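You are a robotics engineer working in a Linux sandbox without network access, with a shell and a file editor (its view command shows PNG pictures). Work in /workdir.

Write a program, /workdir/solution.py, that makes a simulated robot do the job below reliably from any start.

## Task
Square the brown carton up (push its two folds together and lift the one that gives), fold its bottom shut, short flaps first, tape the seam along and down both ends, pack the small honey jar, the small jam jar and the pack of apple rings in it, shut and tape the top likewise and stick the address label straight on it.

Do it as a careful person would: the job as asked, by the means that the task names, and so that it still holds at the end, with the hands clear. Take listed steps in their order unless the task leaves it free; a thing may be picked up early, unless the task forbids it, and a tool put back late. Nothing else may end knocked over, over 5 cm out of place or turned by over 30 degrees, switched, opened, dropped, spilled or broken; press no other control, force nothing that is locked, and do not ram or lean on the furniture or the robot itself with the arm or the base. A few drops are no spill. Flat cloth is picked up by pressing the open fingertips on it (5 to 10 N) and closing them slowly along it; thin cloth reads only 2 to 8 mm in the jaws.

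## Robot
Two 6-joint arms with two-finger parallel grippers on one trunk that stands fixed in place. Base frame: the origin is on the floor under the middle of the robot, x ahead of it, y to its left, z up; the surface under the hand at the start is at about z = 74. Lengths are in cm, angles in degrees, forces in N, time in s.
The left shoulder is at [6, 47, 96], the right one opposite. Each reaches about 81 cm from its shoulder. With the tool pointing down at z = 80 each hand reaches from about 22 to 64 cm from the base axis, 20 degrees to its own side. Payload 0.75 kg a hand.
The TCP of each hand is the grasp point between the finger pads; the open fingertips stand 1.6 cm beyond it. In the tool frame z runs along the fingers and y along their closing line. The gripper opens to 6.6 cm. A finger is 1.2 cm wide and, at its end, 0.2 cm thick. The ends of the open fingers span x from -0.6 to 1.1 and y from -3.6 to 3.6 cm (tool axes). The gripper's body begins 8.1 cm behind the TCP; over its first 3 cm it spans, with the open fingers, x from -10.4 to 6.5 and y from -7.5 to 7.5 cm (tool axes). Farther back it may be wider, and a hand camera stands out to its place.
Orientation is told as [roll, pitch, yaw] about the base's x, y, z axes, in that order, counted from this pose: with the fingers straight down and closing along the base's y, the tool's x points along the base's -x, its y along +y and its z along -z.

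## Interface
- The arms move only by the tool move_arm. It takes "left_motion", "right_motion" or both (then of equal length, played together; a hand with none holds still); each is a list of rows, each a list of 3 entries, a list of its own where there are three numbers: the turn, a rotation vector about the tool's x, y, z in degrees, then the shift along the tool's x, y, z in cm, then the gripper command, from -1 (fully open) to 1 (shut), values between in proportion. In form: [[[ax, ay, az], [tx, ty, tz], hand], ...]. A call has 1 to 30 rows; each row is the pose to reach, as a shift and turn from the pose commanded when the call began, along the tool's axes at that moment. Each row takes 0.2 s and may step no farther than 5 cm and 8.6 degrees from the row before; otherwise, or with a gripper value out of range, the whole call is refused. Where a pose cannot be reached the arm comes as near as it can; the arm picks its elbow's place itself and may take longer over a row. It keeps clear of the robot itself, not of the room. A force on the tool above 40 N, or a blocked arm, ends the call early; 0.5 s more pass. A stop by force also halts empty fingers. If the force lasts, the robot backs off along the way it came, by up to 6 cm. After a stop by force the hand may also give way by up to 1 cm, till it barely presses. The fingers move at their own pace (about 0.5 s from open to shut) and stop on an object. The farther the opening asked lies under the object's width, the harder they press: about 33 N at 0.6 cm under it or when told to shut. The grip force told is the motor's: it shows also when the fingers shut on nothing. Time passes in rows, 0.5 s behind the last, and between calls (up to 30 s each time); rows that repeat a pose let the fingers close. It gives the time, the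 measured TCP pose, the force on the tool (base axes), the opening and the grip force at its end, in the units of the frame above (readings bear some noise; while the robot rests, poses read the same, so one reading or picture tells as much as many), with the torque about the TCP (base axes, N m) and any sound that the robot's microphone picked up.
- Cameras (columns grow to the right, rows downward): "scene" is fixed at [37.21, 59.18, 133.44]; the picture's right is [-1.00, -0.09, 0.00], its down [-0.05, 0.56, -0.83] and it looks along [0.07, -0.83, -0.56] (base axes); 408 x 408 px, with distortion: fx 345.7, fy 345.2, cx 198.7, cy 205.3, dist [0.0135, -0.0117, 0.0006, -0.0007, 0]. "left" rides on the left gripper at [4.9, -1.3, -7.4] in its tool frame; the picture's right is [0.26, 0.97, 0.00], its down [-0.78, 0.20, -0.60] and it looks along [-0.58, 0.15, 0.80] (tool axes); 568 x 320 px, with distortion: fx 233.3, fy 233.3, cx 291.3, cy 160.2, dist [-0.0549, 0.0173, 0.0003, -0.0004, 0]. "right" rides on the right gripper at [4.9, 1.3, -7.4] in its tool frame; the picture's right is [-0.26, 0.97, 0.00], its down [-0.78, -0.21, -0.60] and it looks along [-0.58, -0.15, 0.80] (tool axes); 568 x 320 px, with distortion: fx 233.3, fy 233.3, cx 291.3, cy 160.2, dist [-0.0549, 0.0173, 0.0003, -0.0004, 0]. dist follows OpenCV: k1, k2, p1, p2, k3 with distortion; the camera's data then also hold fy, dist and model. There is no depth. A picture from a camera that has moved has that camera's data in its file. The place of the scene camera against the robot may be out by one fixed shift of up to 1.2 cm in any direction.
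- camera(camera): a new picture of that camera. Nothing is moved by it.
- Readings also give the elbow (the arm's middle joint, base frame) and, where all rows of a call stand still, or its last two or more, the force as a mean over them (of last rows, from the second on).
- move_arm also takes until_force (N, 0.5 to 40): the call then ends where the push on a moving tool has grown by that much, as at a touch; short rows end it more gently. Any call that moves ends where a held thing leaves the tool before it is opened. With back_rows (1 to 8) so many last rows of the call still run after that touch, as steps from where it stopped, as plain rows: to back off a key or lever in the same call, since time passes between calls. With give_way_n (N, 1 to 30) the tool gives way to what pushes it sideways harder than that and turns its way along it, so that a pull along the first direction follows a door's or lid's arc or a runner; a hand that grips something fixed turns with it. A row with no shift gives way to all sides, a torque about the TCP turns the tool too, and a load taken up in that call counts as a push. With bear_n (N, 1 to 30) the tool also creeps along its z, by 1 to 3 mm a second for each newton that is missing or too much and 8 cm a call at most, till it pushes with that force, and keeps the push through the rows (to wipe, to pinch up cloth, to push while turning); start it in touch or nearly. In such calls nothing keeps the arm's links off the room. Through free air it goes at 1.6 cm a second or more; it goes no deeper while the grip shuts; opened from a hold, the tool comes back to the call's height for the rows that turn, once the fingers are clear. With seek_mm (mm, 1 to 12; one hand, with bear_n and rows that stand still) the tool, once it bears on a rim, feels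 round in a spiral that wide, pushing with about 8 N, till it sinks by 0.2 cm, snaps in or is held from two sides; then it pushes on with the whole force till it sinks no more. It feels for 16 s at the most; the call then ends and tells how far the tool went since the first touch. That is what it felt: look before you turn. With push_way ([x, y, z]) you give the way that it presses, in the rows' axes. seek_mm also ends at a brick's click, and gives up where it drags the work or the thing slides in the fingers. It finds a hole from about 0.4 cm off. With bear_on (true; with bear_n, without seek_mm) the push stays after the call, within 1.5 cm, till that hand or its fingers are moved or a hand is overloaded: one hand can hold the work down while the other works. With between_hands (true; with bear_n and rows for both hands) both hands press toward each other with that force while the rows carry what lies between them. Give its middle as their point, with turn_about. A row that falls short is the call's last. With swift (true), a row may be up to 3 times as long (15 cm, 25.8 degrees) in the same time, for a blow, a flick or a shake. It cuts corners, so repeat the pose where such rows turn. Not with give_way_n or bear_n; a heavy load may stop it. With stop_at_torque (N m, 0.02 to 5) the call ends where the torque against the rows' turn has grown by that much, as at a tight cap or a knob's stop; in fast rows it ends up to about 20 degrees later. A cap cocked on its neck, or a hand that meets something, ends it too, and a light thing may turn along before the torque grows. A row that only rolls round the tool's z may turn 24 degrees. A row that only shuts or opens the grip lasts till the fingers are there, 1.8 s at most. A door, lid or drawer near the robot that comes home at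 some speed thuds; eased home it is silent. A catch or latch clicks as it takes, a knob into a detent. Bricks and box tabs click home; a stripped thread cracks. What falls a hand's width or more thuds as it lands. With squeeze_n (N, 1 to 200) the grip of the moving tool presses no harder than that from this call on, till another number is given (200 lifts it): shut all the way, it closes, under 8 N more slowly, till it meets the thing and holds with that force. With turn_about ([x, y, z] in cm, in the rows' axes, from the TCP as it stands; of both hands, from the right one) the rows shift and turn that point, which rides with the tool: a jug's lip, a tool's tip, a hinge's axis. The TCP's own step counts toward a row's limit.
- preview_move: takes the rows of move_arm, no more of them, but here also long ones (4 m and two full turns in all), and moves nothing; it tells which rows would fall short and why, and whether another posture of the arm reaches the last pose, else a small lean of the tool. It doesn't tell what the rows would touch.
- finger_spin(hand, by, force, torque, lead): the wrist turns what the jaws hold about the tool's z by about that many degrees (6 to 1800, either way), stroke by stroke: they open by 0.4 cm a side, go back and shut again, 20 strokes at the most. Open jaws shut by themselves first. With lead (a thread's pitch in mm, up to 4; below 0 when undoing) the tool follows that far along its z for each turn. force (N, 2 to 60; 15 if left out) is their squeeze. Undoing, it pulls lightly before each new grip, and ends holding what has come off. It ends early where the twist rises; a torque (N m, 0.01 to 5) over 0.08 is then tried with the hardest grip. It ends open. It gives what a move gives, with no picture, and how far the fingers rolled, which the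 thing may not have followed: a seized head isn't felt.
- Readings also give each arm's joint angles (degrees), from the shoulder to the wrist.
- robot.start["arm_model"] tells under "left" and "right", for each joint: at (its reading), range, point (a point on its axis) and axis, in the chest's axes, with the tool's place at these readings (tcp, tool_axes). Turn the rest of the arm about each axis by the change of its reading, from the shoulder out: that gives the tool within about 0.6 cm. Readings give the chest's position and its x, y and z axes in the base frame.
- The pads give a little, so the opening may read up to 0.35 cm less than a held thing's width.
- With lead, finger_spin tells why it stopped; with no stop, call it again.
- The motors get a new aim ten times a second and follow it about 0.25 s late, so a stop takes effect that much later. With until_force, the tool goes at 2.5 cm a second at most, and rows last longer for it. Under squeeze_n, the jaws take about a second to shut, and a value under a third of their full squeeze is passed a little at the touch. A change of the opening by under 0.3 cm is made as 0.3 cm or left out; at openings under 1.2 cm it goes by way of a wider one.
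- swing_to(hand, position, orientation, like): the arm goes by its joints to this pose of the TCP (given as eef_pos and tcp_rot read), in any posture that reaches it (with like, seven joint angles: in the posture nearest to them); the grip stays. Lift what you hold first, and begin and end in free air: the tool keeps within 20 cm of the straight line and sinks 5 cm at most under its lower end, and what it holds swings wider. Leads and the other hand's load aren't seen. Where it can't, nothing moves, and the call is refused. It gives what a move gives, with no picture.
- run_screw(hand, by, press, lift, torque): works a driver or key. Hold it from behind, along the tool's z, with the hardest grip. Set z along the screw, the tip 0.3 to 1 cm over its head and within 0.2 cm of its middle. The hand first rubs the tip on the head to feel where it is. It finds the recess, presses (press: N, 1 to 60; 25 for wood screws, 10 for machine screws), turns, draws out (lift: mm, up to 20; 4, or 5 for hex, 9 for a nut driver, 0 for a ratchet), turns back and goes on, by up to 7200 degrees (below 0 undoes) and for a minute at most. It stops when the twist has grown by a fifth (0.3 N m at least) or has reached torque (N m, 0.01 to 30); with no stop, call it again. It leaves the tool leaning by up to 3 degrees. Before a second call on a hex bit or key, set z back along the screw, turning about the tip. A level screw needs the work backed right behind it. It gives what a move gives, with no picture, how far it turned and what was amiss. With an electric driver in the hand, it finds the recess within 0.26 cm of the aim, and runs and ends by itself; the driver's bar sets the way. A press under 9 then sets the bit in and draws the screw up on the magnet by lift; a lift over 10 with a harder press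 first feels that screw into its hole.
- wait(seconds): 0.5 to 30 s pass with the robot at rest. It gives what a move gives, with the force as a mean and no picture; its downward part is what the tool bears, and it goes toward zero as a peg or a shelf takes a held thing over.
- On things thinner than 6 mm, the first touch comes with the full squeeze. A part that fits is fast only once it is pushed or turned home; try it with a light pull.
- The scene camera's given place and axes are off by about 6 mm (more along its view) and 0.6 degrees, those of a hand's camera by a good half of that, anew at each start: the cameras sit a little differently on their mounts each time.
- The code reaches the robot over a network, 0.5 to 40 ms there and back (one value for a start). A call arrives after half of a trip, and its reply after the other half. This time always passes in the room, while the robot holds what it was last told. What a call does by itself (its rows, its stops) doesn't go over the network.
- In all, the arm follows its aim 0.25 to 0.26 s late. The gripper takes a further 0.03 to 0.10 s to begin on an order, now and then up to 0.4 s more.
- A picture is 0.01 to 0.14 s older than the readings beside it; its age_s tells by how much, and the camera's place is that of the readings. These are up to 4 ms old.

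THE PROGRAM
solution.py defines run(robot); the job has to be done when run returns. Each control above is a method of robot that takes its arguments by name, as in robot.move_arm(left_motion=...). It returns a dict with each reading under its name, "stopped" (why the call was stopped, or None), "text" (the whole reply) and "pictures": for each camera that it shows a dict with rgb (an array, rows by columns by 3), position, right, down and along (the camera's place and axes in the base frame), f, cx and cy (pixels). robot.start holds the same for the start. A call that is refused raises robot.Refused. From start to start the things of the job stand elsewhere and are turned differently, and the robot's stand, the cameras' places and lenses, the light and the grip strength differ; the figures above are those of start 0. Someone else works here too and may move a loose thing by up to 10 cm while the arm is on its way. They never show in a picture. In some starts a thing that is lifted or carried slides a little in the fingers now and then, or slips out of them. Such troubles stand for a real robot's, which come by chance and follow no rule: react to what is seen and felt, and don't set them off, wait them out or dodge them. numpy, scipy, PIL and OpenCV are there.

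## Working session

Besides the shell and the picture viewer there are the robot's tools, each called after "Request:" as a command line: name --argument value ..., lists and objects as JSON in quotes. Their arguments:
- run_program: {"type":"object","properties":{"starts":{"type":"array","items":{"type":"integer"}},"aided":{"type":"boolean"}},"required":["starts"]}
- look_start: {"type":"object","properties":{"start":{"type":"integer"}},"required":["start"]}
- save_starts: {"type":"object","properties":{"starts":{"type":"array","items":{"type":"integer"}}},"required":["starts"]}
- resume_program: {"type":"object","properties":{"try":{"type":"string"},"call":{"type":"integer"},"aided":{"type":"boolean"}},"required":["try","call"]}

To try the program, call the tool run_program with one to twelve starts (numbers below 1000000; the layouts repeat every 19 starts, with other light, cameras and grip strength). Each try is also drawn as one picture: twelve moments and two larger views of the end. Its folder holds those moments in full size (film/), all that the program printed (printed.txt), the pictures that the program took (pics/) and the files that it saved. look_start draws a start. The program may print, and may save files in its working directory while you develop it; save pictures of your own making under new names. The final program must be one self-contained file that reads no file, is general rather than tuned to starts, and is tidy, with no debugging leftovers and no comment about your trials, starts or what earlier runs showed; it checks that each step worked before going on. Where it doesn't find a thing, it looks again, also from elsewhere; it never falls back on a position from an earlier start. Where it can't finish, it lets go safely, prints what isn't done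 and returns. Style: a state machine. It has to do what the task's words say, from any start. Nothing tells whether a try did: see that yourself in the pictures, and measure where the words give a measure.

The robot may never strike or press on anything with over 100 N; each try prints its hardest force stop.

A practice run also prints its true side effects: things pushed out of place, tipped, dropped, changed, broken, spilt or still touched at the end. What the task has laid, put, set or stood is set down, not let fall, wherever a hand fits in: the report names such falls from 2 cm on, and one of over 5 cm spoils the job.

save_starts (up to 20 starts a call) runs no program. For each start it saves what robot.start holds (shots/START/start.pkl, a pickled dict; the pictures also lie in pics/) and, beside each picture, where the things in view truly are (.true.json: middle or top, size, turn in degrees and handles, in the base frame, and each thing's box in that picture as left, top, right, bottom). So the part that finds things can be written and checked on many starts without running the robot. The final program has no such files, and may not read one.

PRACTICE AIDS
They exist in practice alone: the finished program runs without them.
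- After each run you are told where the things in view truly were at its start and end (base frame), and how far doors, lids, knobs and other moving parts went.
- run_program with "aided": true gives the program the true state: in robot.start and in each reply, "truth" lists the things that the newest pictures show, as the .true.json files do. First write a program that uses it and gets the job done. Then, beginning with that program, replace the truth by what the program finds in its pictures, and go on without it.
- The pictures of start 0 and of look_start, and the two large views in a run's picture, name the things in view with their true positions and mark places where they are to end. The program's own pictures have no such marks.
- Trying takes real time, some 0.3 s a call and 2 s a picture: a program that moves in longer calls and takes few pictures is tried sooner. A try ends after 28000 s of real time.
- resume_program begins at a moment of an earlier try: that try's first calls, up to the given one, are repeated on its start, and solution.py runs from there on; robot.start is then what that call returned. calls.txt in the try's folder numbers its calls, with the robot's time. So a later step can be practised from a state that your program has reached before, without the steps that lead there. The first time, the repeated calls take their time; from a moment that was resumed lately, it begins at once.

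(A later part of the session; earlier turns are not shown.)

```bash
cd /workdir; wc dev/src/*.py; cat dev/src/g_job.py | sed -n 1,420p
```

```text
   148    486   3488 dev/src/a_geometry.py
   338   2253  17333 dev/src/b_robot.py
   320   2105  17419 dev/src/c_vision.py
   136   1002   7048 dev/src/d_things.py
   147   1219   7096 dev/src/e_poses.py
   344   2378  19707 dev/src/f_bench.py
  1001   6479  54372 dev/src/g_job.py
  2434  15922 126463 total
# ---------------------------------------------------------------- the job

FLAT = grid(np.linspace(-17, 17, 18), np.linspace(-12, 12, 13), [0.5])
GUN_ASIDE = -50  # the y at which the tape gun is out of the flat carton's way
STEPS = ("the carton is not squared up", "its bottom is not taped shut", "the goods are not all packed", "its top is not taped shut",
         "the label is not stuck on", "the tape gun is not back in its place")
MOST_VISITS = collections.defaultdict(lambda: 10, assess=110, recover=16, align=24, choose_good=30, hand_over=12, put_in=12, take_stock=16,
                                      fold_short=14, fetch_gun=12, survey=4)


class Job(Bench):
    """The state machine. Each state is a method that returns the name of the next one."""

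    def __init__(self, robot):
        super().__init__(robot)
        self.visits = collections.Counter()
        self.spot = None  # where the standing carton is worked on
        self.gun_home = None
        self.barred = []  # places at which the gun could not be laid down
        self.gun_held = gun_in_hand(HANGING)
        self.gun_fallen = False
        self.gun_kind = GUN  # how it lies then
        self.strips = 0  # laid on the side that is up
        self.fresh_tape = False  # whether the last of them is still to be checked
        self.taped = 0  # sides
        self.labelled = False
        self.good = None  # the one that is being packed
        self.packed = []
        self.disturbed = False  # whether one of these has fallen in
        self.doubts = collections.Counter()  # how often each thing has seemed to be gone

    def run(self):
        state = "survey"
        while state != "done":
            state = self.step(state)

    def step(self, state):
        self.visits[state] += 1
        if self.visits[state] > MOST_VISITS[state]:
            print(f"{state}: tried too often")
            return "give_up"
        try:
            return getattr(self, state)()
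        except Exception as trouble:
            print(f"{state}: {trouble}")
            return "recover"

    def assess(self):
        """Look at the carton and choose the step that it needs next."""
        if self.carton is None:
            return "survey"
        if self.labelled:
            return "fetch_gun" if self.gun_fallen else "done"
        if self.gun_home is None or self.lost - self.astray:
            return "take_stock"
        self.find_carton()
        if self.astray:
            return "find_good"
        if self.fresh_tape:
            return "check_tape"
        if self.gun_fallen and self.taped < 2:
            return "fetch_gun"
        needed = [FEEDER, *GOODS] + [GUN] * (self.taped < 2)
        self.lost = {thing.name for thing in needed if thing.name in self.places and self.doubts[thing.name] < 3 and self.gone(thing)}
        if self.lost:
            self.doubts.update(self.lost)
            return "take_stock"
        if self.lying:
            return "stand_up" if self.carton[3] > 82 else "align"
        upright = on_bottom(self.carton)
        if self.taped > upright:
            return "take_label" if upright else "turn_over"
        packing = upright and len(self.packed) < len(GOODS)
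        leeway = vec(1.5, 1.5, 5) * (1 if packing or self.wrist_room(self.frame) < 3 else 1.7)
        if self.carton[NEAR_LONG] < 25 and np.any(abs(self.carton[:3] - self.spot) > leeway):
            return "turn_round"
        if packing:
            return "choose_good"
        if self.carton[SHORTS].min() < 35:
            return "fold_short"
        if self.carton[FAR_LONG] < 25:
            return "fold_far_long"
        return "fold_near_long" if self.carton[NEAR_LONG] < 25 else "press_shut"

    def recover(self):
        """After a setback: put back what is still held, and draw both hands away."""
        for hand, hold in list(self.holds.items()):
            if not self.holding(hand):
                if hold.what in self.places:
                    self.places[hold.what] = np.r_[self.arms[hand].tool[:2, 3], self.places[hold.what][2:]]
                self.gun_fallen |= hold.what == GUN.name
                self.astray |= {hold.what} & set(PACKING)
                self.barred = []
                del self.holds[hand]
            elif hold.what == GUN.name:
                return "return_gun"
            else:
                self.put_back(hand)
        for hand in HANDS:
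            self.withdraw(hand)
        if self.perches:
            self.park(*HANDS)
        return "assess"

    def put_back(self, hand):
        """Set what a hand holds down where the hand took it."""
        M, here = self.holds[hand].pose, self.arms[hand].tool
        if distance(here, M)[0] > 3:
            height = max(here[2, 3], M[2, 3] + 8, 102 if self.holds[hand].what in PACKING else 0)
            self.rig.go(hand, shifted(here, Z * (height - here[2, 3])), 0)
            self.rig.glide(hand, shifted(M, Z * (height - M[2, 3])))
            self.rig.go(hand, shifted(M, 2 * Z))
        self.rig.go(hand, M, 0, step=0.5)
        self.release(hand, self.arms[hand].gap + 3)

    def give_up(self):
        """Let go of everything as gently as can be, and tell what is not done."""
        for hand in HANDS * 3:
            with contextlib.suppress(Trouble):
                if self.holding(hand) and self.holds[hand].what == GUN.name:
                    self.lay_gun_down()
                elif self.holding(hand):
                    self.put_back(hand)
        for hand in HANDS:
            with contextlib.suppress(Trouble):
                if hand in self.holds:
                    self.release(hand, OPEN)
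                self.withdraw(hand)
        done = (self.carton is not None and not self.lying, self.taped > 0, len(self.packed) == len(GOODS), self.taped > 1,
                self.labelled, not self.gun_fallen)
        print("Not finished:", "; ".join(step for step, is_done in zip(STEPS, done) if not is_done))
        return "done"

    # ------------------------------------------------------------ taking stock

    def survey(self):
        """Learn from views of the flat carton what the arms and cameras are off by."""
        self.choose_perches(self.eyes.take("scene"))
        self.park(*HANDS)
        pictures = self.look()
        if self.visits["survey"] > 1:
            pictures = self.views("right", WORK_ZONE, 3, scatter=10)
        place = next((place for place in (self.find_flat([picture]) for picture in pictures) if place is not None), None)
        if place is None:
            raise Trouble("the carton is not found")
        for hand in HANDS:
            pictures += self.views(hand, vec(*place[:2], TABLE), 8)
            self.park(hand)
        pictures.append(self.eyes.take("scene"))
        place, support = self.eyes.calibrate(CARTON, lying_carton, place, pictures)
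        if not supported(support) or not supported(support[-1:]):
            raise Trouble("the views of the carton do not agree")
        self.near_edge = table_edge(pictures, X, np.arange(18, 38, 0.25), np.arange(-50, 26, 2))
        self.right_edge = table_edge(pictures, Y, np.arange(-95, -58, 0.25), self.near_edge + np.arange(3, 22, 0.5))
        self.carton = self.before = np.r_[place, 2]
        return "take_stock"

    def take_stock(self):
        """Find the things that have not been seen yet or are no longer at their places."""
        at_home = self.gun_home is None or np.array_equal(self.gun_home, self.places[GUN.name])
        for hand, things in (("right", [GUN]), ("left", [FEEDER, BOARD, PACK, HONEY, JAM])):
            wanted = [thing for thing in things if thing.name in self.lost - self.astray or thing.name not in [*self.places, *self.packed]]
            if wanted:
                self.find_things(wanted, hand)
        if at_home:
            self.gun_home = self.places[GUN.name]
        return "assess"

    # ------------------------------------------------------------ squaring the carton up

    def squaring_choices(self, C):
        """For the carton lying at C: the room for the right hand, then the best lean of the left one and the best slide."""
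        solids = self.solids()
        yield self.room("right", [C @ fold_lift(2), backed(C @ fold_lift(2, 1), 4)], solids, HALF_OPEN), 0
        room, lean = max((min(self.room("left", [C @ fold_stop(2, lean, slide) for slide in (0, -0.7)], solids, HALF_OPEN), 2)
                          - abs(lean - 20) / 40, lean) for lean in (15, 20, 25))
        yield room, lean
        overbent = apply(C, carton_points(lying_carton((0, 0, 0, 135))))
        yield max((min(self.room("left", [C @ fold_stop(corner, lean, slide * ramp(corner, 45, 85)) for corner in (55, 70, 85, 95)], solids, HALF_OPEN),
                       self.room("right", [C @ fold_lift(corner, slide * ramp(corner, 45, 85)) for corner in (15, 30, 70, 135)], solids, HALF_OPEN),
                       clearance(overbent + slide * C[:3, 0], solids), self.best_pinch(C @ pose((slide - 7, 0, 0)))[0], 2) - slide / 40,
                   slide) for slide in (0, 4, 8, 12))

    def best_pinch(self, T):
        """The room and the way for taking the tube that lies at T by a flap."""
        ways = [[T @ M for M in flap_pinch(turn)] for turn in (0, 15, 30)]
        return max(((min(self.room("right", way, self.solids(), 5.3), 2), way) for way in ways), key=lambda option: option[0])

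    def align(self):
        """Slide the flat carton to where both hands have room at its folds."""
        if self.carton[3] > 12 or self.visits["align"] > 5 + 3 * self.visits["square"]:
            return "square"
        C, here, solids = self.frame, self.carton[:3], self.solids()
        columns = [(M, half + 30 * Z, radius) for M, half, radius in solids]
        now = min(clearance(apply(C, FLAT), columns), 0.8)

        def apart(places):
            return 2.5 + 5 * (clearance(np.vstack([apply(planar(*place), FLAT) for place in places]), columns) - now)

        def track(place):
            tracks = ([here + (place - here) * s + bulge * 4 * s * (1 - s) for s in np.linspace(0, 1, 7)] for bulge in grid([0, -3, 3], [0, -2, 2], [0]))
            return max(tracks, key=lambda places: min(apart(places), 2))

        def rooms(place):
            yield apply(planar(*place), grid([-19, 19], [-2, 2], [0]))[:, 0].min() - max(self.near_edge - 2, 26)
            yield apart([place])
            yield from (room for room, _ in self.squaring_choices(planar(*place)))
            yield apart(track(place))

        places = [here] + [place for place in grid(np.arange(36, 55, 1.5), np.arange(-32, -4, 1.5), range(-120, -29, 6))
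                           if np.any(abs(place - here) > (1, 1, 6))]
        target, room = best_of(places, lambda place: 0.02 * np.linalg.norm((place - here) * (1, 1, 0.3)) + 0.7 * (place is not here), rooms, 2)
        if room < 0.8 and self.places[GUN.name][1] > GUN_ASIDE - 5:
            return "clear_gun"
        if target is here:
            return "square"
        contact = apply(C, (2, 0, 2 * CARD))
        ahead, moves = unit((contact - self.arms["right"].shoulder) * (1, 1, 0)), [planar(*place) @ inverse(C) for place in track(target)]
        options = [tip(contact + 0.6 * sin(lean) * Z, leaning(lean, ahead, -ahead)) for lean in (0, 12, 24)]
        M = max(options, key=lambda M: min(self.room("right", [M, moves[-1] @ M], solids), 2))
        way = [D @ M for D in moves]
        self.approach("right", [backed(M, 9)] + way)
        self.rig.go("right", backed(M, 1.5))
        self.rig.go("right", M, -14 * Z, step=0.5)
        for _ in range(3):
            pull = way[-1][:3, 3] - way[0][:3, 3]
            self.rig.go("right", way, -14 * Z + 5 * pull / max(np.linalg.norm(pull), 3), step=1, turn=3, hold=1)
            self.carton = np.r_[target, 2]
            self.find_carton()
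            M = way[-1]
            way = [M, planar(*target) @ inverse(self.frame) @ M]
            if np.all(abs(self.carton[:3] - target) < (0.7, 0.7, 2.5)) or self.room("right", way[1:], solids) < 0:
                break
        self.rig.go("right", [backed(M, 1), backed(M, 9)], 0)
        self.park("right")
        return "assess"

    def clear_gun(self):
        """Slide the tape gun aside, out of the carton's way."""
        M = self.grip_gun()
        shift = min(GUN_ASIDE - self.places[GUN.name][1], -7) * Y
        self.rig.go("right", [shifted(M, 0.2 * Z), shifted(M, shift + 0.2 * Z), shifted(M, shift)], step=1, squeeze_n=200)
        self.places[GUN.name] = self.places[GUN.name] + np.r_[shift, 0]
        self.release("right", 4.6)
        self.rig.go("right", shifted(M, shift + 10 * Z))
        self.park("right")
        return "assess"

    def square(self):
        """Push the folds together and lift the right one, with the left hand as a stop."""
        C, start = self.frame, self.carton[3] if self.carton[3] > 8 else 2
        u = C[:3, 0]
        _, lean, slide = (choice for _, choice in self.squaring_choices(C))
        ready = {"left": C @ fold_stop(start, lean, -0.9), "right": C @ fold_lift(start, 1.2)}
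        self.travel("left", [backed(ready["left"], 12), ready["left"], C @ fold_stop(85, lean, slide)])
        self.approach("right", [backed(ready["right"], 12), ready["right"], C @ fold_lift(45), C @ fold_lift(138, slide)])
        self.rig.move({hand: (shifted(backed(M, 0.5), Z), 0, HALF_OPEN) for hand, M in ready.items()})
        self.rig.move({hand: (M, -2 * Z, None) for hand, M in ready.items()}, step=0.5, hold=1, insist=True)
        self.rig.move({"left": (C @ fold_stop(start, lean, 0.1), 2 * u - 2 * Z, None), "right": (C @ fold_lift(start), -5 * u - Z, None)},
                      step=0.4, hold=1, insist=True)
        self.arms["left"].settle()

        def push(corner):
            return np.interp(corner, [8, 17, 24, 32, 45, 75], [19 + 2 * min(self.visits["square"], 4), 15, 11, 8, 6, 4])

        def lift(corners, stops=None, slides=0):
            self.rig.move({"left": (stops, [push(corner) * u / 2 - 2 * Z * (stops is None) for corner in corners], None),
                           "right": ([C @ fold_lift(*stage) for stage in np.broadcast(corners, slides)],
                                     [-push(corner) * u - 5 * Z * ramp(corner, 30, 85) for corner in corners], None)}, step=0.4, hold=1, insist=True)
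            if abs(self.miss("right") @ u) > 2.5:
                raise Trouble("the carton does not open")

        lift([start])
        C = shifted(C, u * np.clip(self.miss("right") @ u, -2, 1))
        for corners in ((5, 8, 12), (17, 24, 32, 45)):
            if corners[-1] > start:
                lift([corner for corner in corners if corner > start])
        self.carton[3] = max(start, 45)
        self.confirm_carton(3)
        corners = np.linspace(max(start, 45), 85, 5)
        slides = np.linspace(0, slide, 5)
        stay = self.arms["left"].goal @ inverse(fold_stop(start, lean))
        lift(corners, [stay @ fold_stop(corner, lean, shift) for corner, shift in zip(corners, slides)], slides)
        self.carton += np.r_[slide * u[:2], 0, 85 - self.carton[3]]
        self.confirm_carton(3)
        return "overbend"

    def overbend(self):
        """Bend the tube over so far that it springs back square."""
        C = self.arms["right"].goal @ inverse(fold_lift(85))
        M, u = self.arms["left"].goal @ inverse(fold_stop(85)) @ fold_stop(95), C[:3, 0]
        self.rig.move({"left": (M, u, None), "right": (C @ fold_lift(95), -3 * u - 8 * Z, None)}, step=0.5, turn=3, insist=True)
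        self.carton[3] = 95
        self.rig.wait(4)
        self.rig.go("left", backed(M, 3), 0, step=0.5, insist=True)
        self.rig.go("left", [shifted(backed(M, 4), 12 * Z), shifted(backed(M, 8), 22 * Z)], insist=True)
        self.confirm_carton(3)
        self.rig.go("right", [C @ fold_lift(corner) for corner in (105, 112, 122, 132, 139)], -2 * u - 8 * Z, step=0.5, insist=True)
        self.rig.wait(5)
        back = [shifted(C @ fold_lift(corner), u + Z) for corner in (135, 120, 105, 90)]
        self.rig.go("right", back + [backed(C @ fold_lift(85), 12)], 0, step=1.5)
        self.carton[3] = 88
        self.park(*HANDS)
        return "assess"

    def wrist_room(self, F):
        """With the carton's rim at F, how far the taping hand stays from the counter."""
        poses = [F @ gun_at(*stage[:3]) @ inverse(self.gun_held) for stage in TO_WALL + UP_WALL]
        return clearance(np.vstack([apply(M, hand_points()) for M in poses]), self.counter())

    def work_spot(self, rim, leftmost=-8):
        """Where the carton, with its rim at this height, is best folded and taped: x, y and yaw."""
        emptied = GOODS if rim == RIM_ON_BOTTOM else ()
        beside_gun = self.solids((GUN, *emptied))
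        solids = beside_gun + GUN.solids(self.gun_home)
        guns = [gun_at(*stage[:3]) for stage in TO_WALL[1:] + UP_WALL[1:] + DOWN_WALL[-2:] + CUT[-1:] + AWAY]
        outline = carton_points(standing_carton(vec(0, 0, 0, rim, 90, 0, 0, 0, 0))) - rim * Z

        def rooms(place):
            F = planar(*place, rim)
            yield place[0] - self.near_edge - 6
            yield clearance(apply(F, outline), self.solids() + solids) - 1
            yield self.wrist_room(F) - 2.5
            yield self.room("right", [F @ G @ inverse(self.gun_held) for G in guns], beside_gun, 2.3)
            yield clearance(np.vstack([apply(F @ G, GUN_POINTS) for G in guns]), beside_gun)
            yield self.room("left", [F @ M for M in (long_ramp(1, 0), long_ramp(1, 82), longs_hold(45)[0], longs_hold(90)[0], side_hold(0.6))], solids)
            yield self.room("right", [F @ M for M in (short_hook(1, 0), short_hook(-1, 0), short_hook(-1, 104), long_ramp(-1, 0), long_ramp(-1, 82))], solids)
            if rim == RIM_ON_FLAPS:
                yield min(self.room(hand, [F @ pose((0, 0, -6)) @ corner_grip(end, 40, away) for away in (0, 4)], solids)
                          for hand, end in zip(HANDS, (-1, 1)))

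        places = grid(np.arange(36, 45), np.arange(-26, leftmost + 1), range(-66, -33, 4))
        return best_of(places, lambda place: 0.03 * np.linalg.norm((place - (39, -17, -50)) * (1, 1, 0.3)), rooms, 2)

    def stand_up(self):
        """Take the tube by a bottom flap and stand it bottom up."""
        C, corner = self.frame, self.carton[3]
        _, way = self.best_pinch(C @ pose((14 * cos(corner) - 7, 0, 14 * sin(corner) - 14)))
        M = way[-1]
        middle = C @ pose((7 * cos(corner) - 7, 0, CARD + 7 * sin(corner)))
        self.spot, _ = self.work_spot(RIM_ON_FLAPS)
        held = inverse(middle) @ M
        lifted = [shifted(M, 5 * Z), shifted(about(M[:3, 3], C[:3, 0], -20) @ M, 16 * Z)]
        down = planar(*self.spot, TABLE + 11.9) @ pose(R=rx(-90)) @ held
        self.approach("right", way + lifted + self.arms["right"].glide_way(lifted[-1], shifted(down, 9 * Z)))
        self.rig.go("right", way, jaws=5.3, step=1.5, turn=4)
        self.grip("right", "carton", 200, 0.05, 0.8)
        self.carton = np.r_[self.spot, RIM_ON_FLAPS, 180 - corner, np.zeros(4)]
        self.rig.go("right", lifted, step=1.5, turn=4)
        self.rig.glide("right", shifted(down, 9 * Z))
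        self.rig.go("right", shifted(down, 2 * Z))
        self.rig.go("right", down, step=0.5)
        self.release("right", 4.5)
        self.rig.go("right", shifted(down, 9 * Z))
        self.park("right")
        return "assess"

    # ------------------------------------------------------------ shutting one side

    def fold_short(self):
        """Hook a short flap that still stands and bend it well over."""
        F, end, angles = self.frame, 1 if self.carton[FAR_SHORT] < 35 else -1, np.linspace(0, 104, 18)
        way = [F @ short_hook(end, angle) for angle in angles]
        self.approach("right", [shifted(way[0], 6 * Z)] + way[::6])
        self.rig.go("right", shifted(way[0], Z), jaws=0, hold=1)
        self.rig.go("right", way[0], -9 * Z, step=0.5)
        self.rig.go("right", way, [-Z * np.interp(angle, [10, 55, 85], [10, 9, 3]) - 2 * end * cos(angle) * F[:3, 0] for angle in angles], step=0.5)
        self.rig.wait(3)
        self.rig.go("right", shifted(way[-1], 13 * Z), 0)
        self.carton[FAR_SHORT if end > 0 else NEAR_SHORT] = 55
        self.park("right")
        return "assess"

    def wedge(self, hand, side):
        """Lay a hand across a long flap and wedge that inward. Returns the way back."""
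        F, angles = self.frame, np.linspace(0, 82, 21)
        way = [F @ long_ramp(side, angle) for angle in angles]
        back = -way[0][:3, 2]
        self.travel(hand, [shifted(way[0], 4 * back + 6 * Z)] + way[::5])
        if hand == "right":
            self.confirm_carton()
        self.rig.go(hand, shifted(way[0], 1.2 * Z), jaws=0, hold=1)
        self.rig.go(hand, way[0], -8 * Z, step=0.5)
        self.rig.go(hand, way, [-Z * np.interp(angle, [30, 70], [11, 6]) - 2 * side * cos(angle) * F[:3, 1] for angle in angles], step=0.5)
        self.carton[SHORTS] = 84
        self.carton[FAR_LONG if side > 0 else NEAR_LONG] = 46
        return [shifted(way[i], 1.5 * Z) for i in (16, 12, 8)] + [shifted(way[8], 7 * back + 7 * Z)]

    def fold_far_long(self):
        """Hold both short flaps down with the right hand and fold the far long one over them with the left."""
        F = self.frame
        self.approach("right", [F @ shorts_hold(12), F @ shorts_hold(0)])
        self.rig.go("right", F @ shorts_hold(5))
        self.rig.go("right", F @ shorts_hold(-0.1, -4.6), -5 * Z, step=0.5)
        back = self.wedge("left", 1)
        self.rig.go("right", [F @ shorts_hold(10, -3), F @ shorts_hold(14, 4)], 0)
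        self.rig.wait(4)
        self.rig.go("left", back, 0, step=1.5)
        self.park(*HANDS)
        return "assess"

    def fold_near_long(self):
        back = self.wedge("right", -1)
        self.rig.wait(4)
        self.rig.go("right", back, 0, step=1.5)
        self.park("right")
        return "assess"

    def press_shut(self):
        """Press both long flaps flat with the left hand, which stays on them."""
        F = self.frame
        angles = (45, 55, 65, 75, 90)
        way, openings = zip(*((F @ M, opening) for M, opening in map(longs_hold, angles)))
        self.approach("left", [shifted(way[0], 8 * Z), way[-1], F @ side_hold(0.6)])
        self.rig.go("left", shifted(way[0], 1.5 * Z))
        self.rig.go("left", way[0], -8 * Z, step=0.5)
        self.rig.go("left", way, [-Z * np.interp(angle, [45, 90], [9, 19]) for angle in angles], openings, step=0.4, hold=1)
        self.carton[LONGS + SHORTS] = 90
        self.find_carton()
        if self.miss("left")[2] > 1 or self.carton[LONGS].min() < 75:
```

```bash
cd /workdir; sed -n 420,720p dev/src/g_job.py
```

```text
        if self.miss("left")[2] > 1 or self.carton[LONGS].min() < 75:
            raise Trouble("the flaps do not lie flat")
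        self.before[LONGS] = 46
        return "take_gun"

    def grip_gun(self):
        """Grip the lying gun by its handle, close to the roll."""
        arm = self.arms["right"]

        def grip_pose():
            q = arm.solve(planar(*self.places[GUN.name]) @ pose(2.9 * Z) @ GUN_GRIP, None if self.perched("right") else arm.q)
            return arm.forward(np.r_[q[:5], np.clip(q[5] - arm.offset[5], -171, 171) + arm.offset[5]])

        self.park("right")
        M = grip_pose()
        self.travel("right", [backed(M, 10), M])
        self.close_look(GUN, "right")
        M = grip_pose()
        self.rig.go("right", [backed(M, 6), M], jaws=4.6, step=1.5)
        self.grip("right", GUN.name, 15, 1.7, 2.9)
        return M

    def take_gun(self):
        """Lift the gun; it swings down between the fingertips until its handle rests against the hand."""
        M = self.grip_gun()
        ahead = M[:3, 0]
        top = shifted(M, 25 * Z + 6 * ahead)
        self.rig.go("right", [shifted(M, 13 * Z + 4 * ahead), top], 3 * Z, step=1)
        self.rig.go("right", about(top[:3, 3], np.cross(Z, ahead), -25) @ top)
        self.rig.go("right", hold=6, squeeze_n=200)
        self.gun_held = gun_in_hand(HANGING)
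        self.rig.glide("right", self.frame @ gun_at(17, 8, 0) @ inverse(self.gun_held))
        self.check_grip("right")
        return "tape"

    def see_gun(self):
        """Renew how the gun sits in the hand."""
        pictures, M = [self.eyes.take("scene"), self.eyes.take("right")], self.arms["right"].tool
        seat, _, support = fit(GUN.parts, lambda seat: [M @ gun_in_hand(seat) @ pose(-2.9 * Z)] * len(GUN.parts), HANGING,
                               (8, 1.5, 0.3, 1, 1.5), pictures, reaches=(40, 25, 16, 10, 8, 6))
        if not supported(support[-1:]):
            raise Trouble("the tape gun does not hang as it should")
        self.gun_held = gun_in_hand(seat)

    def roll(self, stages, step=0.5, shift=(0, 0), **options):
        """Take the gun through some stages of its stroke, shifted along u and z."""
        F, poses, loads = self.frame, [], []
        for u, z, tilt, along, up in stages:
            G = F @ gun_at(u + shift[0], z + shift[1], tilt)
            M, push = G @ inverse(self.gun_held), F[:3, :3] @ (along, 0, up)
            torque = np.cross(apply(G, NOSE) - M[:3, 3], push) + np.cross(apply(G, 2 * X) - M[:3, 3], 3 * Z)
            poses.append(M)
            loads.append(np.r_[push + 3 * Z, torque / 100])
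        self.rig.go("right", poses, loads, step=step, turn=4, **options)

    def roller(self):
        return apply(inverse(self.frame) @ self.arms["right"].tool @ self.gun_held, NOSE)

    def climb_far_wall(self):
        """Feel for the far wall, and roll up it until the roller gives way over its edge."""
        self.roll(ON_WALL[:1], 0.4)
        shift = (0, 0)
        for _ in range(2):
            self.roll(ON_WALL[1:], 0.4, shift, hold=3)
            wall = self.roller()[0]
            shift = (np.clip(wall - 11.4, -1, 0.5), 0)
        if self.arms["right"].gap > 2.55:
            raise Trouble("the tape gun has twisted between the fingers")
        self.roll(UP_WALL, 0.5, shift)
        for z in (1.3, 2, 2.7):
            self.roll([(11.3, z, -65, -5, 4)], 0.5, shift)
            if self.roller()[0] < wall - 0.65:
                break
        self.roll(ONTO_TOP, 0.5, shift)

    def descend_near_wall(self):
        """Roll over the near edge and down the wall. A roller that stays behind on the edge is taken over it again, lower."""
        for lower in (0, 0.7, 1.4):
            self.roll(OVER_EDGE, 0.3, (-lower / 2, -lower))
            inward = np.clip(self.roller()[0] + 11.4, 0, 0.7)
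            self.roll(DOWN_WALL[:2], 0.3, (inward, -lower))
            if self.roller()[2] < -1.4 - lower:
                break
        self.roll(DOWN_WALL[2:], 0.3, (inward, 0))

    def tape(self):
        """Run the tape up the far end, along the seam and down the near end, and cut it."""
        F = self.frame
        self.roll(TO_WALL[:1], 1.5)
        self.see_gun()
        self.roll(TO_WALL, 1.5)
        self.rig.heard.clear()
        self.climb_far_wall()
        if "rip" not in self.rig.heard:
            raise Trouble("no tape is heard to unwind")
        self.strips, self.fresh_tape = self.strips + 1, True
        self.rig.go("left", shifted(self.arms["left"].goal, 4 * Z), 0, step=1)
        self.rig.go("left", [F @ side_hold(4), F @ side_hold(1.2)], jaws=0)
        self.rig.go("left", F @ side_hold(0.6), -16 * Z, step=0.5)
        self.roll(ALONG_TOP)
        self.descend_near_wall()
        self.roll(CUT)
        self.roll(AWAY, 1.5)
        return "return_gun"

    def laying_way(self, place):
        """The way on which the gun's nose is set down and the gun is laid at a place. One that hangs freely is swung forward for that."""
        G = planar(*place)
        M = G @ inverse(planar(*self.places[GUN.name])) @ self.holds["right"].pose
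        ahead, length = M[:3, 0] * np.sign(M[:3, 0] @ G[:3, 0]), 15.3 - apply(inverse(G), M[:3, 3])[0]
        return [shifted(about(apply(M, TIP * Z), np.cross(ahead, Z), self.gun_fallen * angle / 2) @ M,
                        ahead * (length - length * cos(angle) + 2.9 * sin(angle)) + Z * (length * sin(angle) + 2.9 * cos(angle) - 2.9))
                for angle in range(72 if self.gun_fallen else 56, -1, -8)]

    def lay_gun_down(self):
        """Lay the gun back where it lay at first, or as near to that as the carton leaves room."""
        solids = self.carton_solids() + self.counter()

        def cost(place):
            off = np.linalg.norm(place - self.gun_home)
            return off / 10 + (off > 3.5) + 9 * any(np.linalg.norm(place - other) < 6 for other in self.barred)

        def rooms(place):
            yield clearance(apply(planar(*place) @ pose(2.9 * Z), GUN_POINTS), solids)
            yield clearance(np.vstack([apply(M, hand_points(4.6)) for M in self.laying_way(place)]), solids)

        place, _ = best_of(self.gun_home + np.pad(grid([-6, -3, -1.5, 0, 1.5], np.arange(-21, 1, 1.5), [0]), ((0, 0), (0, 1))), cost, rooms, 1.2)
        way = self.laying_way(place)
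        self.rig.glide("right", shifted(way[0], 6 * Z), force=3 * Z)
        self.barred.append(place)
        self.rig.go("right", way, [0.4 * rest * Z for rest in range(len(way))][::-1], step=1)
        self.places[GUN.name], self.barred = place, []
        self.release("right", 4.6)
        self.rig.go("right", backed(way[-1], 10))

    def return_gun(self):
        """Take both hands off the carton and put the gun back."""
        F, M, (u, w, z) = self.frame, self.arms["right"].tool, self.roller()
        beside = abs(u) < 20 and abs(w) < 10 and not self.gun_fallen
        if beside and z < 6:
            away = max(14 - abs(u), 0) * np.sign(u) * F[:3, 0] * (z < 0.5)
            self.rig.go("right", [shifted(M, away), shifted(M, away + (7 - z) * Z)], 3 * Z, step=1.5)
        self.withdraw("left")
        self.park("left")
        if beside:
            self.roll([(max(u, -10), 10, 0, 0, 0), (18, 10, 0, 0, 0)], 2.5)
        self.lay_gun_down()
        self.park("right")
        return "assess"

    def best_handle_grip(self, place):
        """Where along its handle, and with what lean, the fallen gun is best taken at a place; and the room for that and for its way home."""
        G, solids = self.gun_kind.model(place)[0], self.around(GUN)

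        def rooms(option):
            yield clearance(np.linspace((*place[:2], 80), (*self.gun_home[:2], 80)), solids) - 2.5
            M = handle_grip(G, *option)
            yield self.room("right", [M, backed(M, 6)], solids + self.gun_kind.solids(place)[:-1], 4.6)

        return best_of(itertools.product((-9, -10.5, -12, -13.5), range(-45, 46, 15)),
                       lambda option: abs(option[0] + 10.5) / 10 + abs(option[1]) / 60, rooms, 2.5)

    def fetch_gun(self):
        """Lift the fallen gun by the end of its handle. It then hangs straight down, and can be laid back right side up."""
        gun = self.gun_kind = self.find_fallen(FALLEN_GUNS, "right")
        place = self.places[GUN.name]
        if gun is GUN_ON_EDGE:
            return "topple_gun"
        if gun is GUN_ON_PLATE and np.all(abs(wrap(place - self.gun_home)[:3]) < (3, 3, 15)):
            self.gun_fallen = False
            self.park("right")
            return "assess"
        G, ((along, lean), room) = gun.model(place)[0], self.best_handle_grip(place)
        if room < -0.3:
            return "drag_gun"
        M, top = handle_grip(G, along, lean), shifted(handle_grip(G, along, 0), -along * G[:3, 0] + (16 - along) * Z)
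        self.travel("right", [backed(M, 10), M, top])
        M = self.close_look(gun, "right") @ M
        self.rig.go("right", [backed(M, 6), M], jaws=4.6, step=1.5)
        self.grip("right", GUN.name, 15, 1.7, 2.9)
        self.holds["right"] = self.holds["right"]._replace(pose=handle_grip(planar(*self.places[GUN.name]), along, 0))
        self.rig.go("right", [shifted(M, 6 * Z), top], 3 * Z, step=1)
        return "return_gun"

    def drag_gun(self):
        """Press the fingertips on the fallen gun's roll and slide it to where its handle is free."""
        place, solids = self.places[GUN.name], self.around(GUN)
        G = self.gun_kind.model(place)[0]
        hub, outline = vec(*apply(G, (3.4, 0.85, 2.9))[:2], TABLE + 5.4), apply(G, np.vstack([GUN_POINTS, NOSE]) + 2.9 * Z)
        ahead, now = unit((hub - self.arms["right"].shoulder) * (1, 1, 0)), min(clearance(outline, solids), 1)
        options = [tip(hub + 0.6 * sin(lean) * Z, leaning(lean, rz(turn) @ ahead, rz(turn) @ ahead * side))
                   for lean in (0, 15, 30, 40) for turn in (0, -50, 50) for side in (-1, 1)]
        M, _ = best_of(options, lambda M: 1 + M[2, 2], lambda M: [self.room("right", [M, backed(M, 6)], solids, HALF_OPEN)], 2)

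        def rooms(shift):
            yield (outline + shift)[:, 0].min() - self.near_edge + 3
            yield 2 + 3 * (min(clearance(outline + s * shift, solids) for s in np.linspace(0.1, 1, 6)) - now)
            yield self.room("right", [backed(M, 6), M, shifted(M, shift)], solids, HALF_OPEN) + 1
            yield self.best_handle_grip(place + np.r_[shift, 0])[1]

        shift, room = best_of(grid(range(-20, 21, 4), range(-24, 25, 4), [0]), lambda shift: np.linalg.norm(shift) / 25, rooms, 2)
        if room < 0:
            raise Trouble("there is no room to fetch the tape gun")
        way = [M, shifted(M, shift)]
        self.travel("right", [backed(M, 9)] + way)
        self.rig.go("right", backed(M, 1.5), jaws=HALF_OPEN)
        self.rig.go("right", M, -12 * Z, step=0.5)
        self.rig.go("right", way, -12 * Z + 5 * unit(shift), step=1)
        self.places[GUN.name] = place + np.r_[shift, 0]
        self.rig.go("right", [backed(way[-1], 1), backed(way[-1], 9)], 0)
        return "fetch_gun"

    def topple_gun(self):
        """Tip the gun that has come to stand on its edge over, to the side where it has room. A push that rises does not slide it."""
        G, solids = GUN_ON_EDGE.model(self.places[GUN.name])[0], self.around(GUN)
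        axle = apply(G, (3.4, 0.85, 2.9))
        push = max((-G[:3, 2], G[:3, 2]), key=lambda way: min(clearance((axle + 9 * way)[None], solids), (axle + 9 * way)[0] - self.near_edge - 2, 6))
        way = [tip(axle + push * along + height * Z, aim(-Z, G[:3, 0])) for along, height in ((-6, 14), (-6, 1), (-4.5, 1), (2, 4.6), (6, 5), (6, 14))]
        if self.room("right", way, solids, 0) < 0:
            raise Trouble("there is no room to tip the tape gun over")
        self.travel("right", way)
        self.rig.go("right", way, jaws=0, step=0.7)
        self.park("right")
        return "assess"

    def check_tape(self):
        """See whether the tape lies all along the seam and down both ends; if not, another strip is laid."""
        for hand, end in zip(HANDS, (-1, 1)):
            self.pictures += self.views(hand, apply(self.frame, (10 * end, 0, 0)), 1, (30, 40), end * self.frame[:3, 0])
            self.park(hand)
        seen, self.fresh_tape = self.tape_seen() > 0.1, False
        if seen.all() or self.strips > 2 and seen[2:-2].all():
            self.taped, self.strips = self.taped + 1, 0
        else:
            print("check_tape: the tape is incomplete")
        return "assess"

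    # ------------------------------------------------------------ turning the carton over

    def turn_over(self):
        """Take the carton by two opposite edges and roll it half a turn about that diagonal."""
        start = self.frame @ pose(-6 * Z)
        self.spot, _ = self.work_spot(RIM_ON_BOTTOM)
        solids, ends = self.solids(), dict(zip(HANDS, (-1, 1)))

        def carton(x, y, yaw, z, roll):
            return pose((x, y, z), rz(yaw) @ from_rotvec(unit(X - Y) * roll))

        def rooms(place):
            B = carton(*place, TABLE + 6.1, 180)
            yield clearance(apply(B, grid([-10.4, 0, 10.4], [-7.4, 0, 7.4], [0, 6])), solids) - 1
            yield min(self.room(hand, [B @ corner_grip(end, -47, away) for away in (0, 4)], solids) for hand, end in ends.items())

        landing, _ = best_of(grid(np.arange(36, 45), np.arange(-26, -7), range(-60, -19, 5)),
                             lambda place: 0.03 * np.linalg.norm((place - (*self.spot[:2], -35)) * (1, 1, 0.3)), rooms, 2)

        def carry(stages, squeeze=12, lead=0.0, **options):
            """The far-reaching left arm has little strength to spare; where it leads, the right one helps to lift it."""
            self.rig.move({hand: ([shifted(B @ corner_grip(end, pitch), -end * lead * Z) for B, pitch in stages],
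                                  [-squeeze * end * B[:3, :3] @ unit((10.35, -7.35, 0)) for B, _ in stages], None)
                           for hand, end in ends.items()}, insist=True, **options)
            if np.linalg.norm(np.subtract(*(apply(self.arms[hand].tool, TIP * Z) for hand in HANDS))) < 17.8:
                raise Trouble("the carton is not between the hands")

        aloft = [(carton(39, -15, -45, 98, roll), 0) for roll in range(0, 181, 30)]
        for hand, end in ends.items():
            self.travel(hand, [shifted(start @ corner_grip(end, 40, 4), 10 * Z), start @ corner_grip(end, 40)] + [B @ corner_grip(end, 0) for B, _ in aloft[::3]])
        self.confirm_carton()
        self.rig.move({hand: (start @ corner_grip(end, 40, 3.4), 0, OPEN) for hand, end in ends.items()})
        self.rig.move({hand: (start @ corner_grip(end, 40), 0, OPEN) for hand, end in ends.items()}, step=1)
        carry([(start, 40)], 10, hold=1)
        carry([(shifted(start, 1.3 * Z), 40), (shifted(start, 5 * Z), 32)], 10, 1.3, step=0.7, turn=2)
        carry(aloft[:1], step=1, turn=2)
        self.carton = np.r_[landing - (0, 0, 90), RIM_ON_BOTTOM, 90, np.zeros(4)]
        carry(aloft)
        down = carton(*landing, TABLE + 6.1, 180)
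        carry([(shifted(down, 7 * Z), -40), (shifted(down, 2 * Z), -47)], step=1, turn=2)
        carry([(shifted(down, -0.5 * Z), -47)], step=0.5)
        self.rig.move({hand: (None, 0, None) for hand in HANDS})
        self.rig.move({hand: ([down @ corner_grip(end, -47, 4), shifted(down @ corner_grip(end, -47, 5), 14 * Z)], 0, None) for hand, end in ends.items()})
        self.park(*HANDS)
        return "assess"

    def turn_round(self):
        """Take the standing carton by a long flap and bring it to the spot where it is worked on."""
        here = self.carton[:3]
        held = tip(vec(0, -7.175 + 4 * sin(self.carton[NEAR_LONG]), 4), aim(-Z, X))
        way = [planar(*(here + (self.spot - here) * s), self.carton[3]) @ held for s in np.linspace(0, 1, 5)]
        self.approach("right", [backed(way[0], 9)] + way)
        self.rig.go("right", way[0], jaws=5.3)
        self.grip("right", "carton", 200, 0.05, 0.8)
        self.rig.go("right", [shifted(M, 0.3 * Z) for M in way] + way[-1:], step=1.5, turn=4)
        self.carton[:3] = self.spot
        self.release("right", 4.3)
        self.rig.go("right", backed(way[-1], 9))
        self.park("right")
        return "assess"

    # ------------------------------------------------------------ packing

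    def best_grasp(self, hand, thing, place, lean, solids):
```

```bash
cd /workdir; sed -n 720,1001p dev/src/g_job.py
```

```text
    def best_grasp(self, hand, thing, place, lean, solids):
        """The best pose in which a hand takes a thing that stands at a place, and the room that it leaves."""
        top, outward = vec(*place[:2], place[3] + PACKING[thing.name].height), heading(place[:2] - self.arms[hand].shoulder[:2])

        def taking(yaw):
            return grasp(top, yaw, lean, 3 if hand == "left" else 2.2)

        yaw, room = best_of(place[2] + vec(0, 180) if thing is PACK else range(-180, 180, 15), lambda yaw: abs(wrap(yaw - outward)) / 900,
                            lambda yaw: [self.room(hand, [taking(yaw), backed(taking(yaw), 4)], solids)], 1.5)
        return taking(yaw), room

    def around(self, *things):
        return self.solids(things) + self.carton_solids()

    def choose_good(self):
        """Choose the first of the goods that the right hand reaches or is handed with ease, or else the easiest.

        A carton that leaves too little room for handing them over is moved aside, if possible while it is empty.
        """
        def rooms(option):
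            thing, state = option
            if state == "put_in":
                yield self.best_grasp("right", thing, self.places[thing.name], self.slot(thing).lean, self.around(thing))[1]
            else:
                yield self.relay(thing)[-1] - 0.3

        options = [(thing, state) for thing in GOODS if thing.name not in self.packed for state in ("put_in", "hand_over")]
        (self.good, state), room = best_of(options, lambda option: 0, rooms, 0.6)
        if room < -0.3 or not self.packed and self.relay(PACK, GOODS)[-1] < 0.8:
            spot, room_there = self.work_spot(RIM_ON_BOTTOM, self.spot[1] - 3)
            if room_there > 1:
                self.spot = spot
                return "turn_round"
        if room < -0.3:
            raise Trouble("there is no room to take the goods")
        return state

    def pick(self, hand, thing, M, onward):
        """Grip one of the goods in a pose that is corrected from close by."""
        good = PACKING[thing.name]
        self.travel(hand, [backed(M, 9), M] + onward)
        self.rig.go(hand, backed(M, 4.5), step=1.5)
        M = self.close_look(thing, hand) @ M
        self.rig.go(hand, [backed(M, 4), M], step=1)
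        if self.miss(hand)[2] > 1.3:
            raise Trouble(f"the {hand} hand is held up on its way to the {thing.name}")
        self.grip(hand, thing.name, good.squeeze, good.width - 0.8, good.width + 0.6)
        return M

    def free_spots(self, thing, xs, ys, yaws, gone=()):
        """Places at which a thing stands wholly on the board or wholly beside it."""
        board, outline = inverse(planar(*self.places[BOARD.name])), np.vstack([part.points[::4] for part in thing.parts])
        solids, spots = self.around(thing, BOARD, *gone), []
        for place in grid(xs, ys, yaws):
            points = apply(planar(*place), outline)
            beyond = (abs(apply(board, points)[:, :2]) - (5, 10)).max(1)
            if beyond.max() < 0.5 or beyond.min() > 0.8:
                spots.append((np.r_[place, thing.foot if beyond.max() < 0.5 else TABLE], min(points[:, 0].min() - self.near_edge - 0.5, clearance(points, solids))))
        return spots

    def relay(self, thing, gone=()):
        """How the left hand best moves a thing into the right hand's reach: the spot, both poses, and the room left."""
        good, solids = self.slot(thing), self.around(thing, *gone)
        picks = {lean: self.best_grasp("left", thing, self.places[thing.name], lean, solids) for lean in (0, -12, 12, -24, 24, -34, 34)}
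        spots = self.free_spots(thing, np.arange(29.5, 48, 1.5), np.arange(-14, 12, 1.5), range(-90, 90, 20) if thing is PACK else [0], gone)

        def placing(spot):
            return max(((lean, *self.best_grasp("left", thing, spot, lean, solids)) for lean in picks if picks[lean][1] > 0),
                       key=lambda option: min(option[2], picks[option[0]][1]) - abs(option[0]) / 100, default=(0, None, -9))

        def rooms(option):
            spot, room = option
            yield room
            yield self.best_grasp("right", thing, spot, good.lean, solids)[1] - 0.1
            lean, _, room = placing(spot)
            yield min(room, picks[lean][1])

        (spot, _), room = best_of(spots, lambda option: np.hypot(option[0][0] - 34, option[0][1]) / 40, rooms, 1.3)
        lean, N, _ = placing(spot)
        return spot, picks[lean][0], N, room

    def carry_over(self, hand, thing, M, N):
        """Take a thing in one pose of a hand and set it down in another. Returns the first as it was corrected."""
        M = self.pick(hand, thing, M, self.arms[hand].glide_way(shifted(M, 9 * Z), shifted(N, 9 * Z)) + [N])
        self.rig.go(hand, shifted(M, 9 * Z), 1.5 * Z)
        self.check_grip(hand)
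        self.rig.glide(hand, shifted(N, 9 * Z))
        self.rig.go(hand, shifted(N, 1.5 * Z))
        self.rig.go(hand, shifted(N, -0.3 * Z), 0, step=0.5)
        self.check_grip(hand)
        self.release(hand, OPEN)
        self.rig.go(hand, backed(N, 9))
        return M

    def hand_over(self):
        """Bring the chosen thing, with the left hand, to where the right hand reaches it."""
        thing = self.good
        spot, M, N, _ = self.relay(thing)
        turn = heading((N @ inverse(self.carry_over("left", thing, M, N)))[:3, 0])
        self.places[thing.name] = np.r_[spot[:2], wrap(self.places[thing.name][2] + turn), spot[3]]
        self.park("left")
        return "assess"

    def find_good(self):
        """Look for one of the goods that has gone astray. It may have fallen into the carton, or stand or lie on the table."""
        thing = self.good = next(thing for thing in GOODS if thing.name in self.astray)
        kinds, hand = [thing, TOPPLED[thing]], HANDS[int(self.places[thing.name][1] < -5)]
        pictures = self.views("right", vec(*self.carton[:2], 78), 4, (36, 44), scatter=3, slant=8)
        self.park("right")
        kind, place, found = self.best_kind(kinds, zone_round(self.carton, 9), pictures)
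        if found and self.in_carton(place):
            self.note_packed(kind, inverse(self.frame) @ kind.model(place)[0])
            self.disturbed = True
        else:
            kind = self.find_fallen(kinds, hand)
            self.park(hand)
            if kind is not thing:
                return "stand_jar"
        self.astray.discard(thing.name)
        self.lost.discard(thing.name)
        return "assess"

    def jar_picks(self, lying, leans):
        """The best few ways to take the jar that lies at a pose: the hand, its pose in the jar's frame, and the room."""
        solids, picks = self.around(self.good) + [TABLE_TOP], []
        for hand, lean, camera in itertools.product(HANDS, leans, (1, -1)):
            grips = [jar_grip(lean, camera, roll) for roll in (0, -15, 15)]
            H, room = best_of(grips, lambda H: abs(H[1, 2]), lambda H: [self.room(hand, [lying @ H, backed(lying @ H, 6), shifted(lying @ H, 9 * Z)], solids)], 1)
            if room > -0.6:
                picks.append((hand, H, room + 0.6))
        return sorted(picks, key=lambda pick: -pick[2])[:4]

    def jar_move(self, lying, picks, ends):
        """Of some picks and some poses for the jar to end in, the pair with most room, if that will do."""
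        solids = self.around(self.good) + [TABLE_TOP]

        def rooms(option):
            (hand, H, room), end = option
            yield room
            room = self.room(hand, [end @ H, backed(end @ H, 7), shifted(end @ H, 9 * Z)], solids) + 0.6
            yield room
            if room > 0:
                yield self.room(hand, self.arms[hand].glide_way(shifted(lying @ H, 9 * Z), shifted(end @ H, 9 * Z)), solids)

        option, room = best_of(itertools.product(picks, ends), lambda option: np.linalg.norm(option[1][:2, 3] - (lying[:2, 3] + (36, 0)) / 2) / 30, rooms, 1)
        return option if room > 0 else None

    def stand_jar(self):
        """Take a jar that lies on its side and stand it on a free spot. One that is hemmed in is first laid in the open."""
        jar, toppled = self.good, TOPPLED[self.good]
        if jar is PACK:
            raise Trouble("the pack of apple rings lies on its face, too wide for the jaws")
        spots = self.free_spots(jar, np.arange(30, 58, 3), np.arange(-50, 25, 3), [0])
        upright = [planar(*spot) @ pose(R=rz(yaw)) for spot, room in spots if room > 1 for yaw in range(0, 360, 30)]

        def standing_up(lying):
            return self.jar_move(lying, self.jar_picks(lying, (45, 55, 63)), upright)

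        lying = toppled.model(self.places[jar.name])[0]
        move = standing_up(lying)
        if move is None:
            picks, clear = self.jar_picks(lying, range(60, 136, 15)), sorted((-room, *spot) for spot, room in spots if room > 3 and spot[3] == TABLE)
            moves = (self.jar_move(lying, picks, toppled.model((x, y, yaw))[:1]) for _, x, y, *_ in clear[:30] for yaw in range(0, 360, 45))
            move = next((move for move in moves if move and standing_up(move[1])), None)
        if move is None:
            raise Trouble(f"there is no room to stand the {jar.name} up")
        (hand, H, _), end = move
        self.carry_over(hand, toppled, lying @ H, end @ H)
        self.places[jar.name] = np.r_[end[:2, 3], 0, TABLE]
        self.park(hand)
        return "find_good"

    def note_packed(self, thing, M):
        """Note that a thing is in the carton, at a pose in the carton's frame."""
        self.contents += [(M @ pose(middle), vec(*half), radius) for middle, half, radius in thing.shapes]
        self.packed.append(thing.name)
        del self.places[thing.name]

    def slot(self, thing):
        """How a thing goes into the carton: as planned, or else beside what has fallen in."""
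        good, F = PACKING[thing.name], self.frame
        if not self.disturbed:
            return good
        outline = np.vstack([part.points[::2] for part in thing.parts])
        solids = [panel for panel in carton_panels(carton_model(self.carton)) if panel[0][2, 3] > TABLE + 2]
        solids += [(F @ M, half, radius) for M, half, radius in self.contents]

        def rooms(option):
            yield clearance(apply(F @ packed_foot(option), outline), solids)
            yield self.room("right", [F @ packed_grasp(option)], solids, good.width + 1.2) + 0.5

        options = [good] + [good._replace(u=u, w=w, yaw=yaw, lean=lean, tilt=tilt) for u, w, yaw in grid(range(-7, 8), range(-4, 5), (-8, 0, 8))
                            for lean in (-4, 4, 12) for tilt in (-10, 0, 10)]
        option, room = best_of(options, lambda option: np.hypot(option.u - good.u, option.w - good.w) / 40, rooms, 0.5)
        if room < -0.3:
            raise Trouble(f"there is no room in the carton for the {thing.name}")
        return option

    def put_in(self):
        """Stand the chosen thing in the carton with the right hand."""
        thing = self.good
        good, F, arm = self.slot(thing), self.frame, self.arms["right"]
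        M, _ = self.best_grasp("right", thing, self.places[thing.name], good.lean, self.around(thing))
        inside = F @ packed_grasp(good)
        above = F @ grasp(vec(good.u / 2, good.w / 2, 9.5 + good.height), good.yaw + 90, good.lean, 2.2)

        def lifted(M):
            return [about(M[:3, 3] + height * Z, np.cross(M[:3, 3] - arm.shoulder, Z), tilt) @ shifted(M, height * Z) for height, tilt in ((6, 0), (19, 18))]

        M = self.pick("right", thing, M, lifted(M) + arm.glide_way(lifted(M)[-1], above) + [inside])
        self.rig.go("right", lifted(M), 1.5 * Z)
        self.check_grip("right")
        self.rig.glide("right", above)
        self.confirm_carton()
        self.rig.go("right", [blend(shifted(above, -12 * Z), shifted(inside, 6 * Z), 0.7), shifted(inside, 2 * Z)], step=1.5)
        self.rig.go("right", shifted(inside, -0.3 * Z), 0, step=0.5)
        self.check_grip("right")
        self.note_packed(thing, packed_foot(good._replace(tilt=0)))
        self.release("right", arm.gap + 1.2)
        self.rig.go("right", [backed(inside, 4), backed(inside, 15)], step=1.5)
        self.park("right")
        return "assess"

    # ------------------------------------------------------------ labelling

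    def take_label(self):
        """Pinch the label's free end and draw it off the feeder."""
        self.find_things([FEEDER], "left")
        L = planar(*self.places[FEEDER.name]) @ pose(7.5 * Z, rz(90))
        M, N, back = L @ LABEL_PINCH, self.frame @ LABEL_SPOT @ LABEL_PINCH, -L[:3, 0]
        self.travel("left", [shifted(M, 5 * back + 2 * Z), M, shifted(N, 8 * Z), N])
        self.rig.go("left", shifted(M, 4 * back), jaws=3, hold=1)
        self.rig.go("left", M, step=0.7, hold=1)
        self.rig.go("left", jaws=0, hold=6)
        self.rig.go("left", [shifted(M, 4 * back + Z), shifted(M, 9 * back + 2 * Z)], step=0.5)
        self.rig.go("left", shifted(M, 9 * back + 12 * Z))
        self.rig.glide("left", shifted(N, 9 * Z))
        return "stick_label"

    def see_label(self):
        """How the label has shifted and turned between the left fingertips."""
        pinch = self.arms["left"].tool @ inverse(LABEL_PINCH) @ pose(-3.3 * X)
        seat, _, support = fit(LABEL, lambda seat: [pinch @ pose((*seat[:2], 0), rz(seat[2]) @ ry(seat[3])) @ pose(3.3 * X)], (0, 0, 0, 30),
                               (0.7, 0.7, 6, 8), self.pictures, reaches=(9, 6, 4, 3, 3))
        return pose(-3.3 * X) @ planar(*seat[:3], 0) @ pose(3.3 * X) if supported(support) else np.eye(4)

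    def stick_label(self):
        """Lay the label on the top, far end first, and press it down."""
        self.find_carton()
        target = self.frame @ LABEL_SPOT
        N, ahead = target @ inverse(self.see_label()) @ LABEL_PINCH, target[:3, 0]
        self.rig.go("left", [shifted(N, height * Z + ahead * (8.1 - np.sqrt(8.1 ** 2 - min(height, 3.5) ** 2))) for height in (6, 4, 2.5, 1.2, 0.3)], step=0.5)
        self.travel("right", [target @ label_press(1, 5), target @ label_press(-4, 0)])
        self.rig.go("right", target @ label_press(1, 1), jaws=3, hold=1)
        self.dab(target, [3.8, 2.2, 0.6])
        self.rig.go("left", jaws=1.5, hold=2)
        self.rig.go("left", shifted(N, 0.3 * Z - 4 * ahead), step=0.5)
        self.rig.go("left", shifted(N, 8 * Z - 9 * ahead))
        self.park("left")
        self.dab(target, [-1, -2.5, -4])
        self.withdraw("right")
        self.park("right")
        return "check_label"

    def dab(self, target, spots):
        """Press the right fingertips on some spots of the label, and leave them on the last."""
        stages = [stage for x in spots for stage in ((x, 1, 0), (x, 0, 0), (x, 0, 6), (x, 0, 6), (x, 0, 0), (x, 1, 0))][:-2]
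        M = self.arms["right"].goal
        self.rig.go("right", [shifted(M, Z)] + [target @ label_press(x, height) for x, height, _ in stages], [0 * Z] + [-push * Z for *_, push in stages], step=0.8)

    def check_label(self):
        self.find_carton()
        place, _, support = fit(LABEL, lambda place: [self.frame @ LABEL_SPOT @ planar(*place, 0)], (0, 0, 0), (2, 2, 8), self.pictures)
        if not supported(support):
            raise Trouble("the label is not on the carton")
        print(f"The label lies {abs(place[2]):.0f} degrees off the seam's direction.")
        self.labelled = True
        return "assess"


def run(robot):
    Job(robot).run()
```

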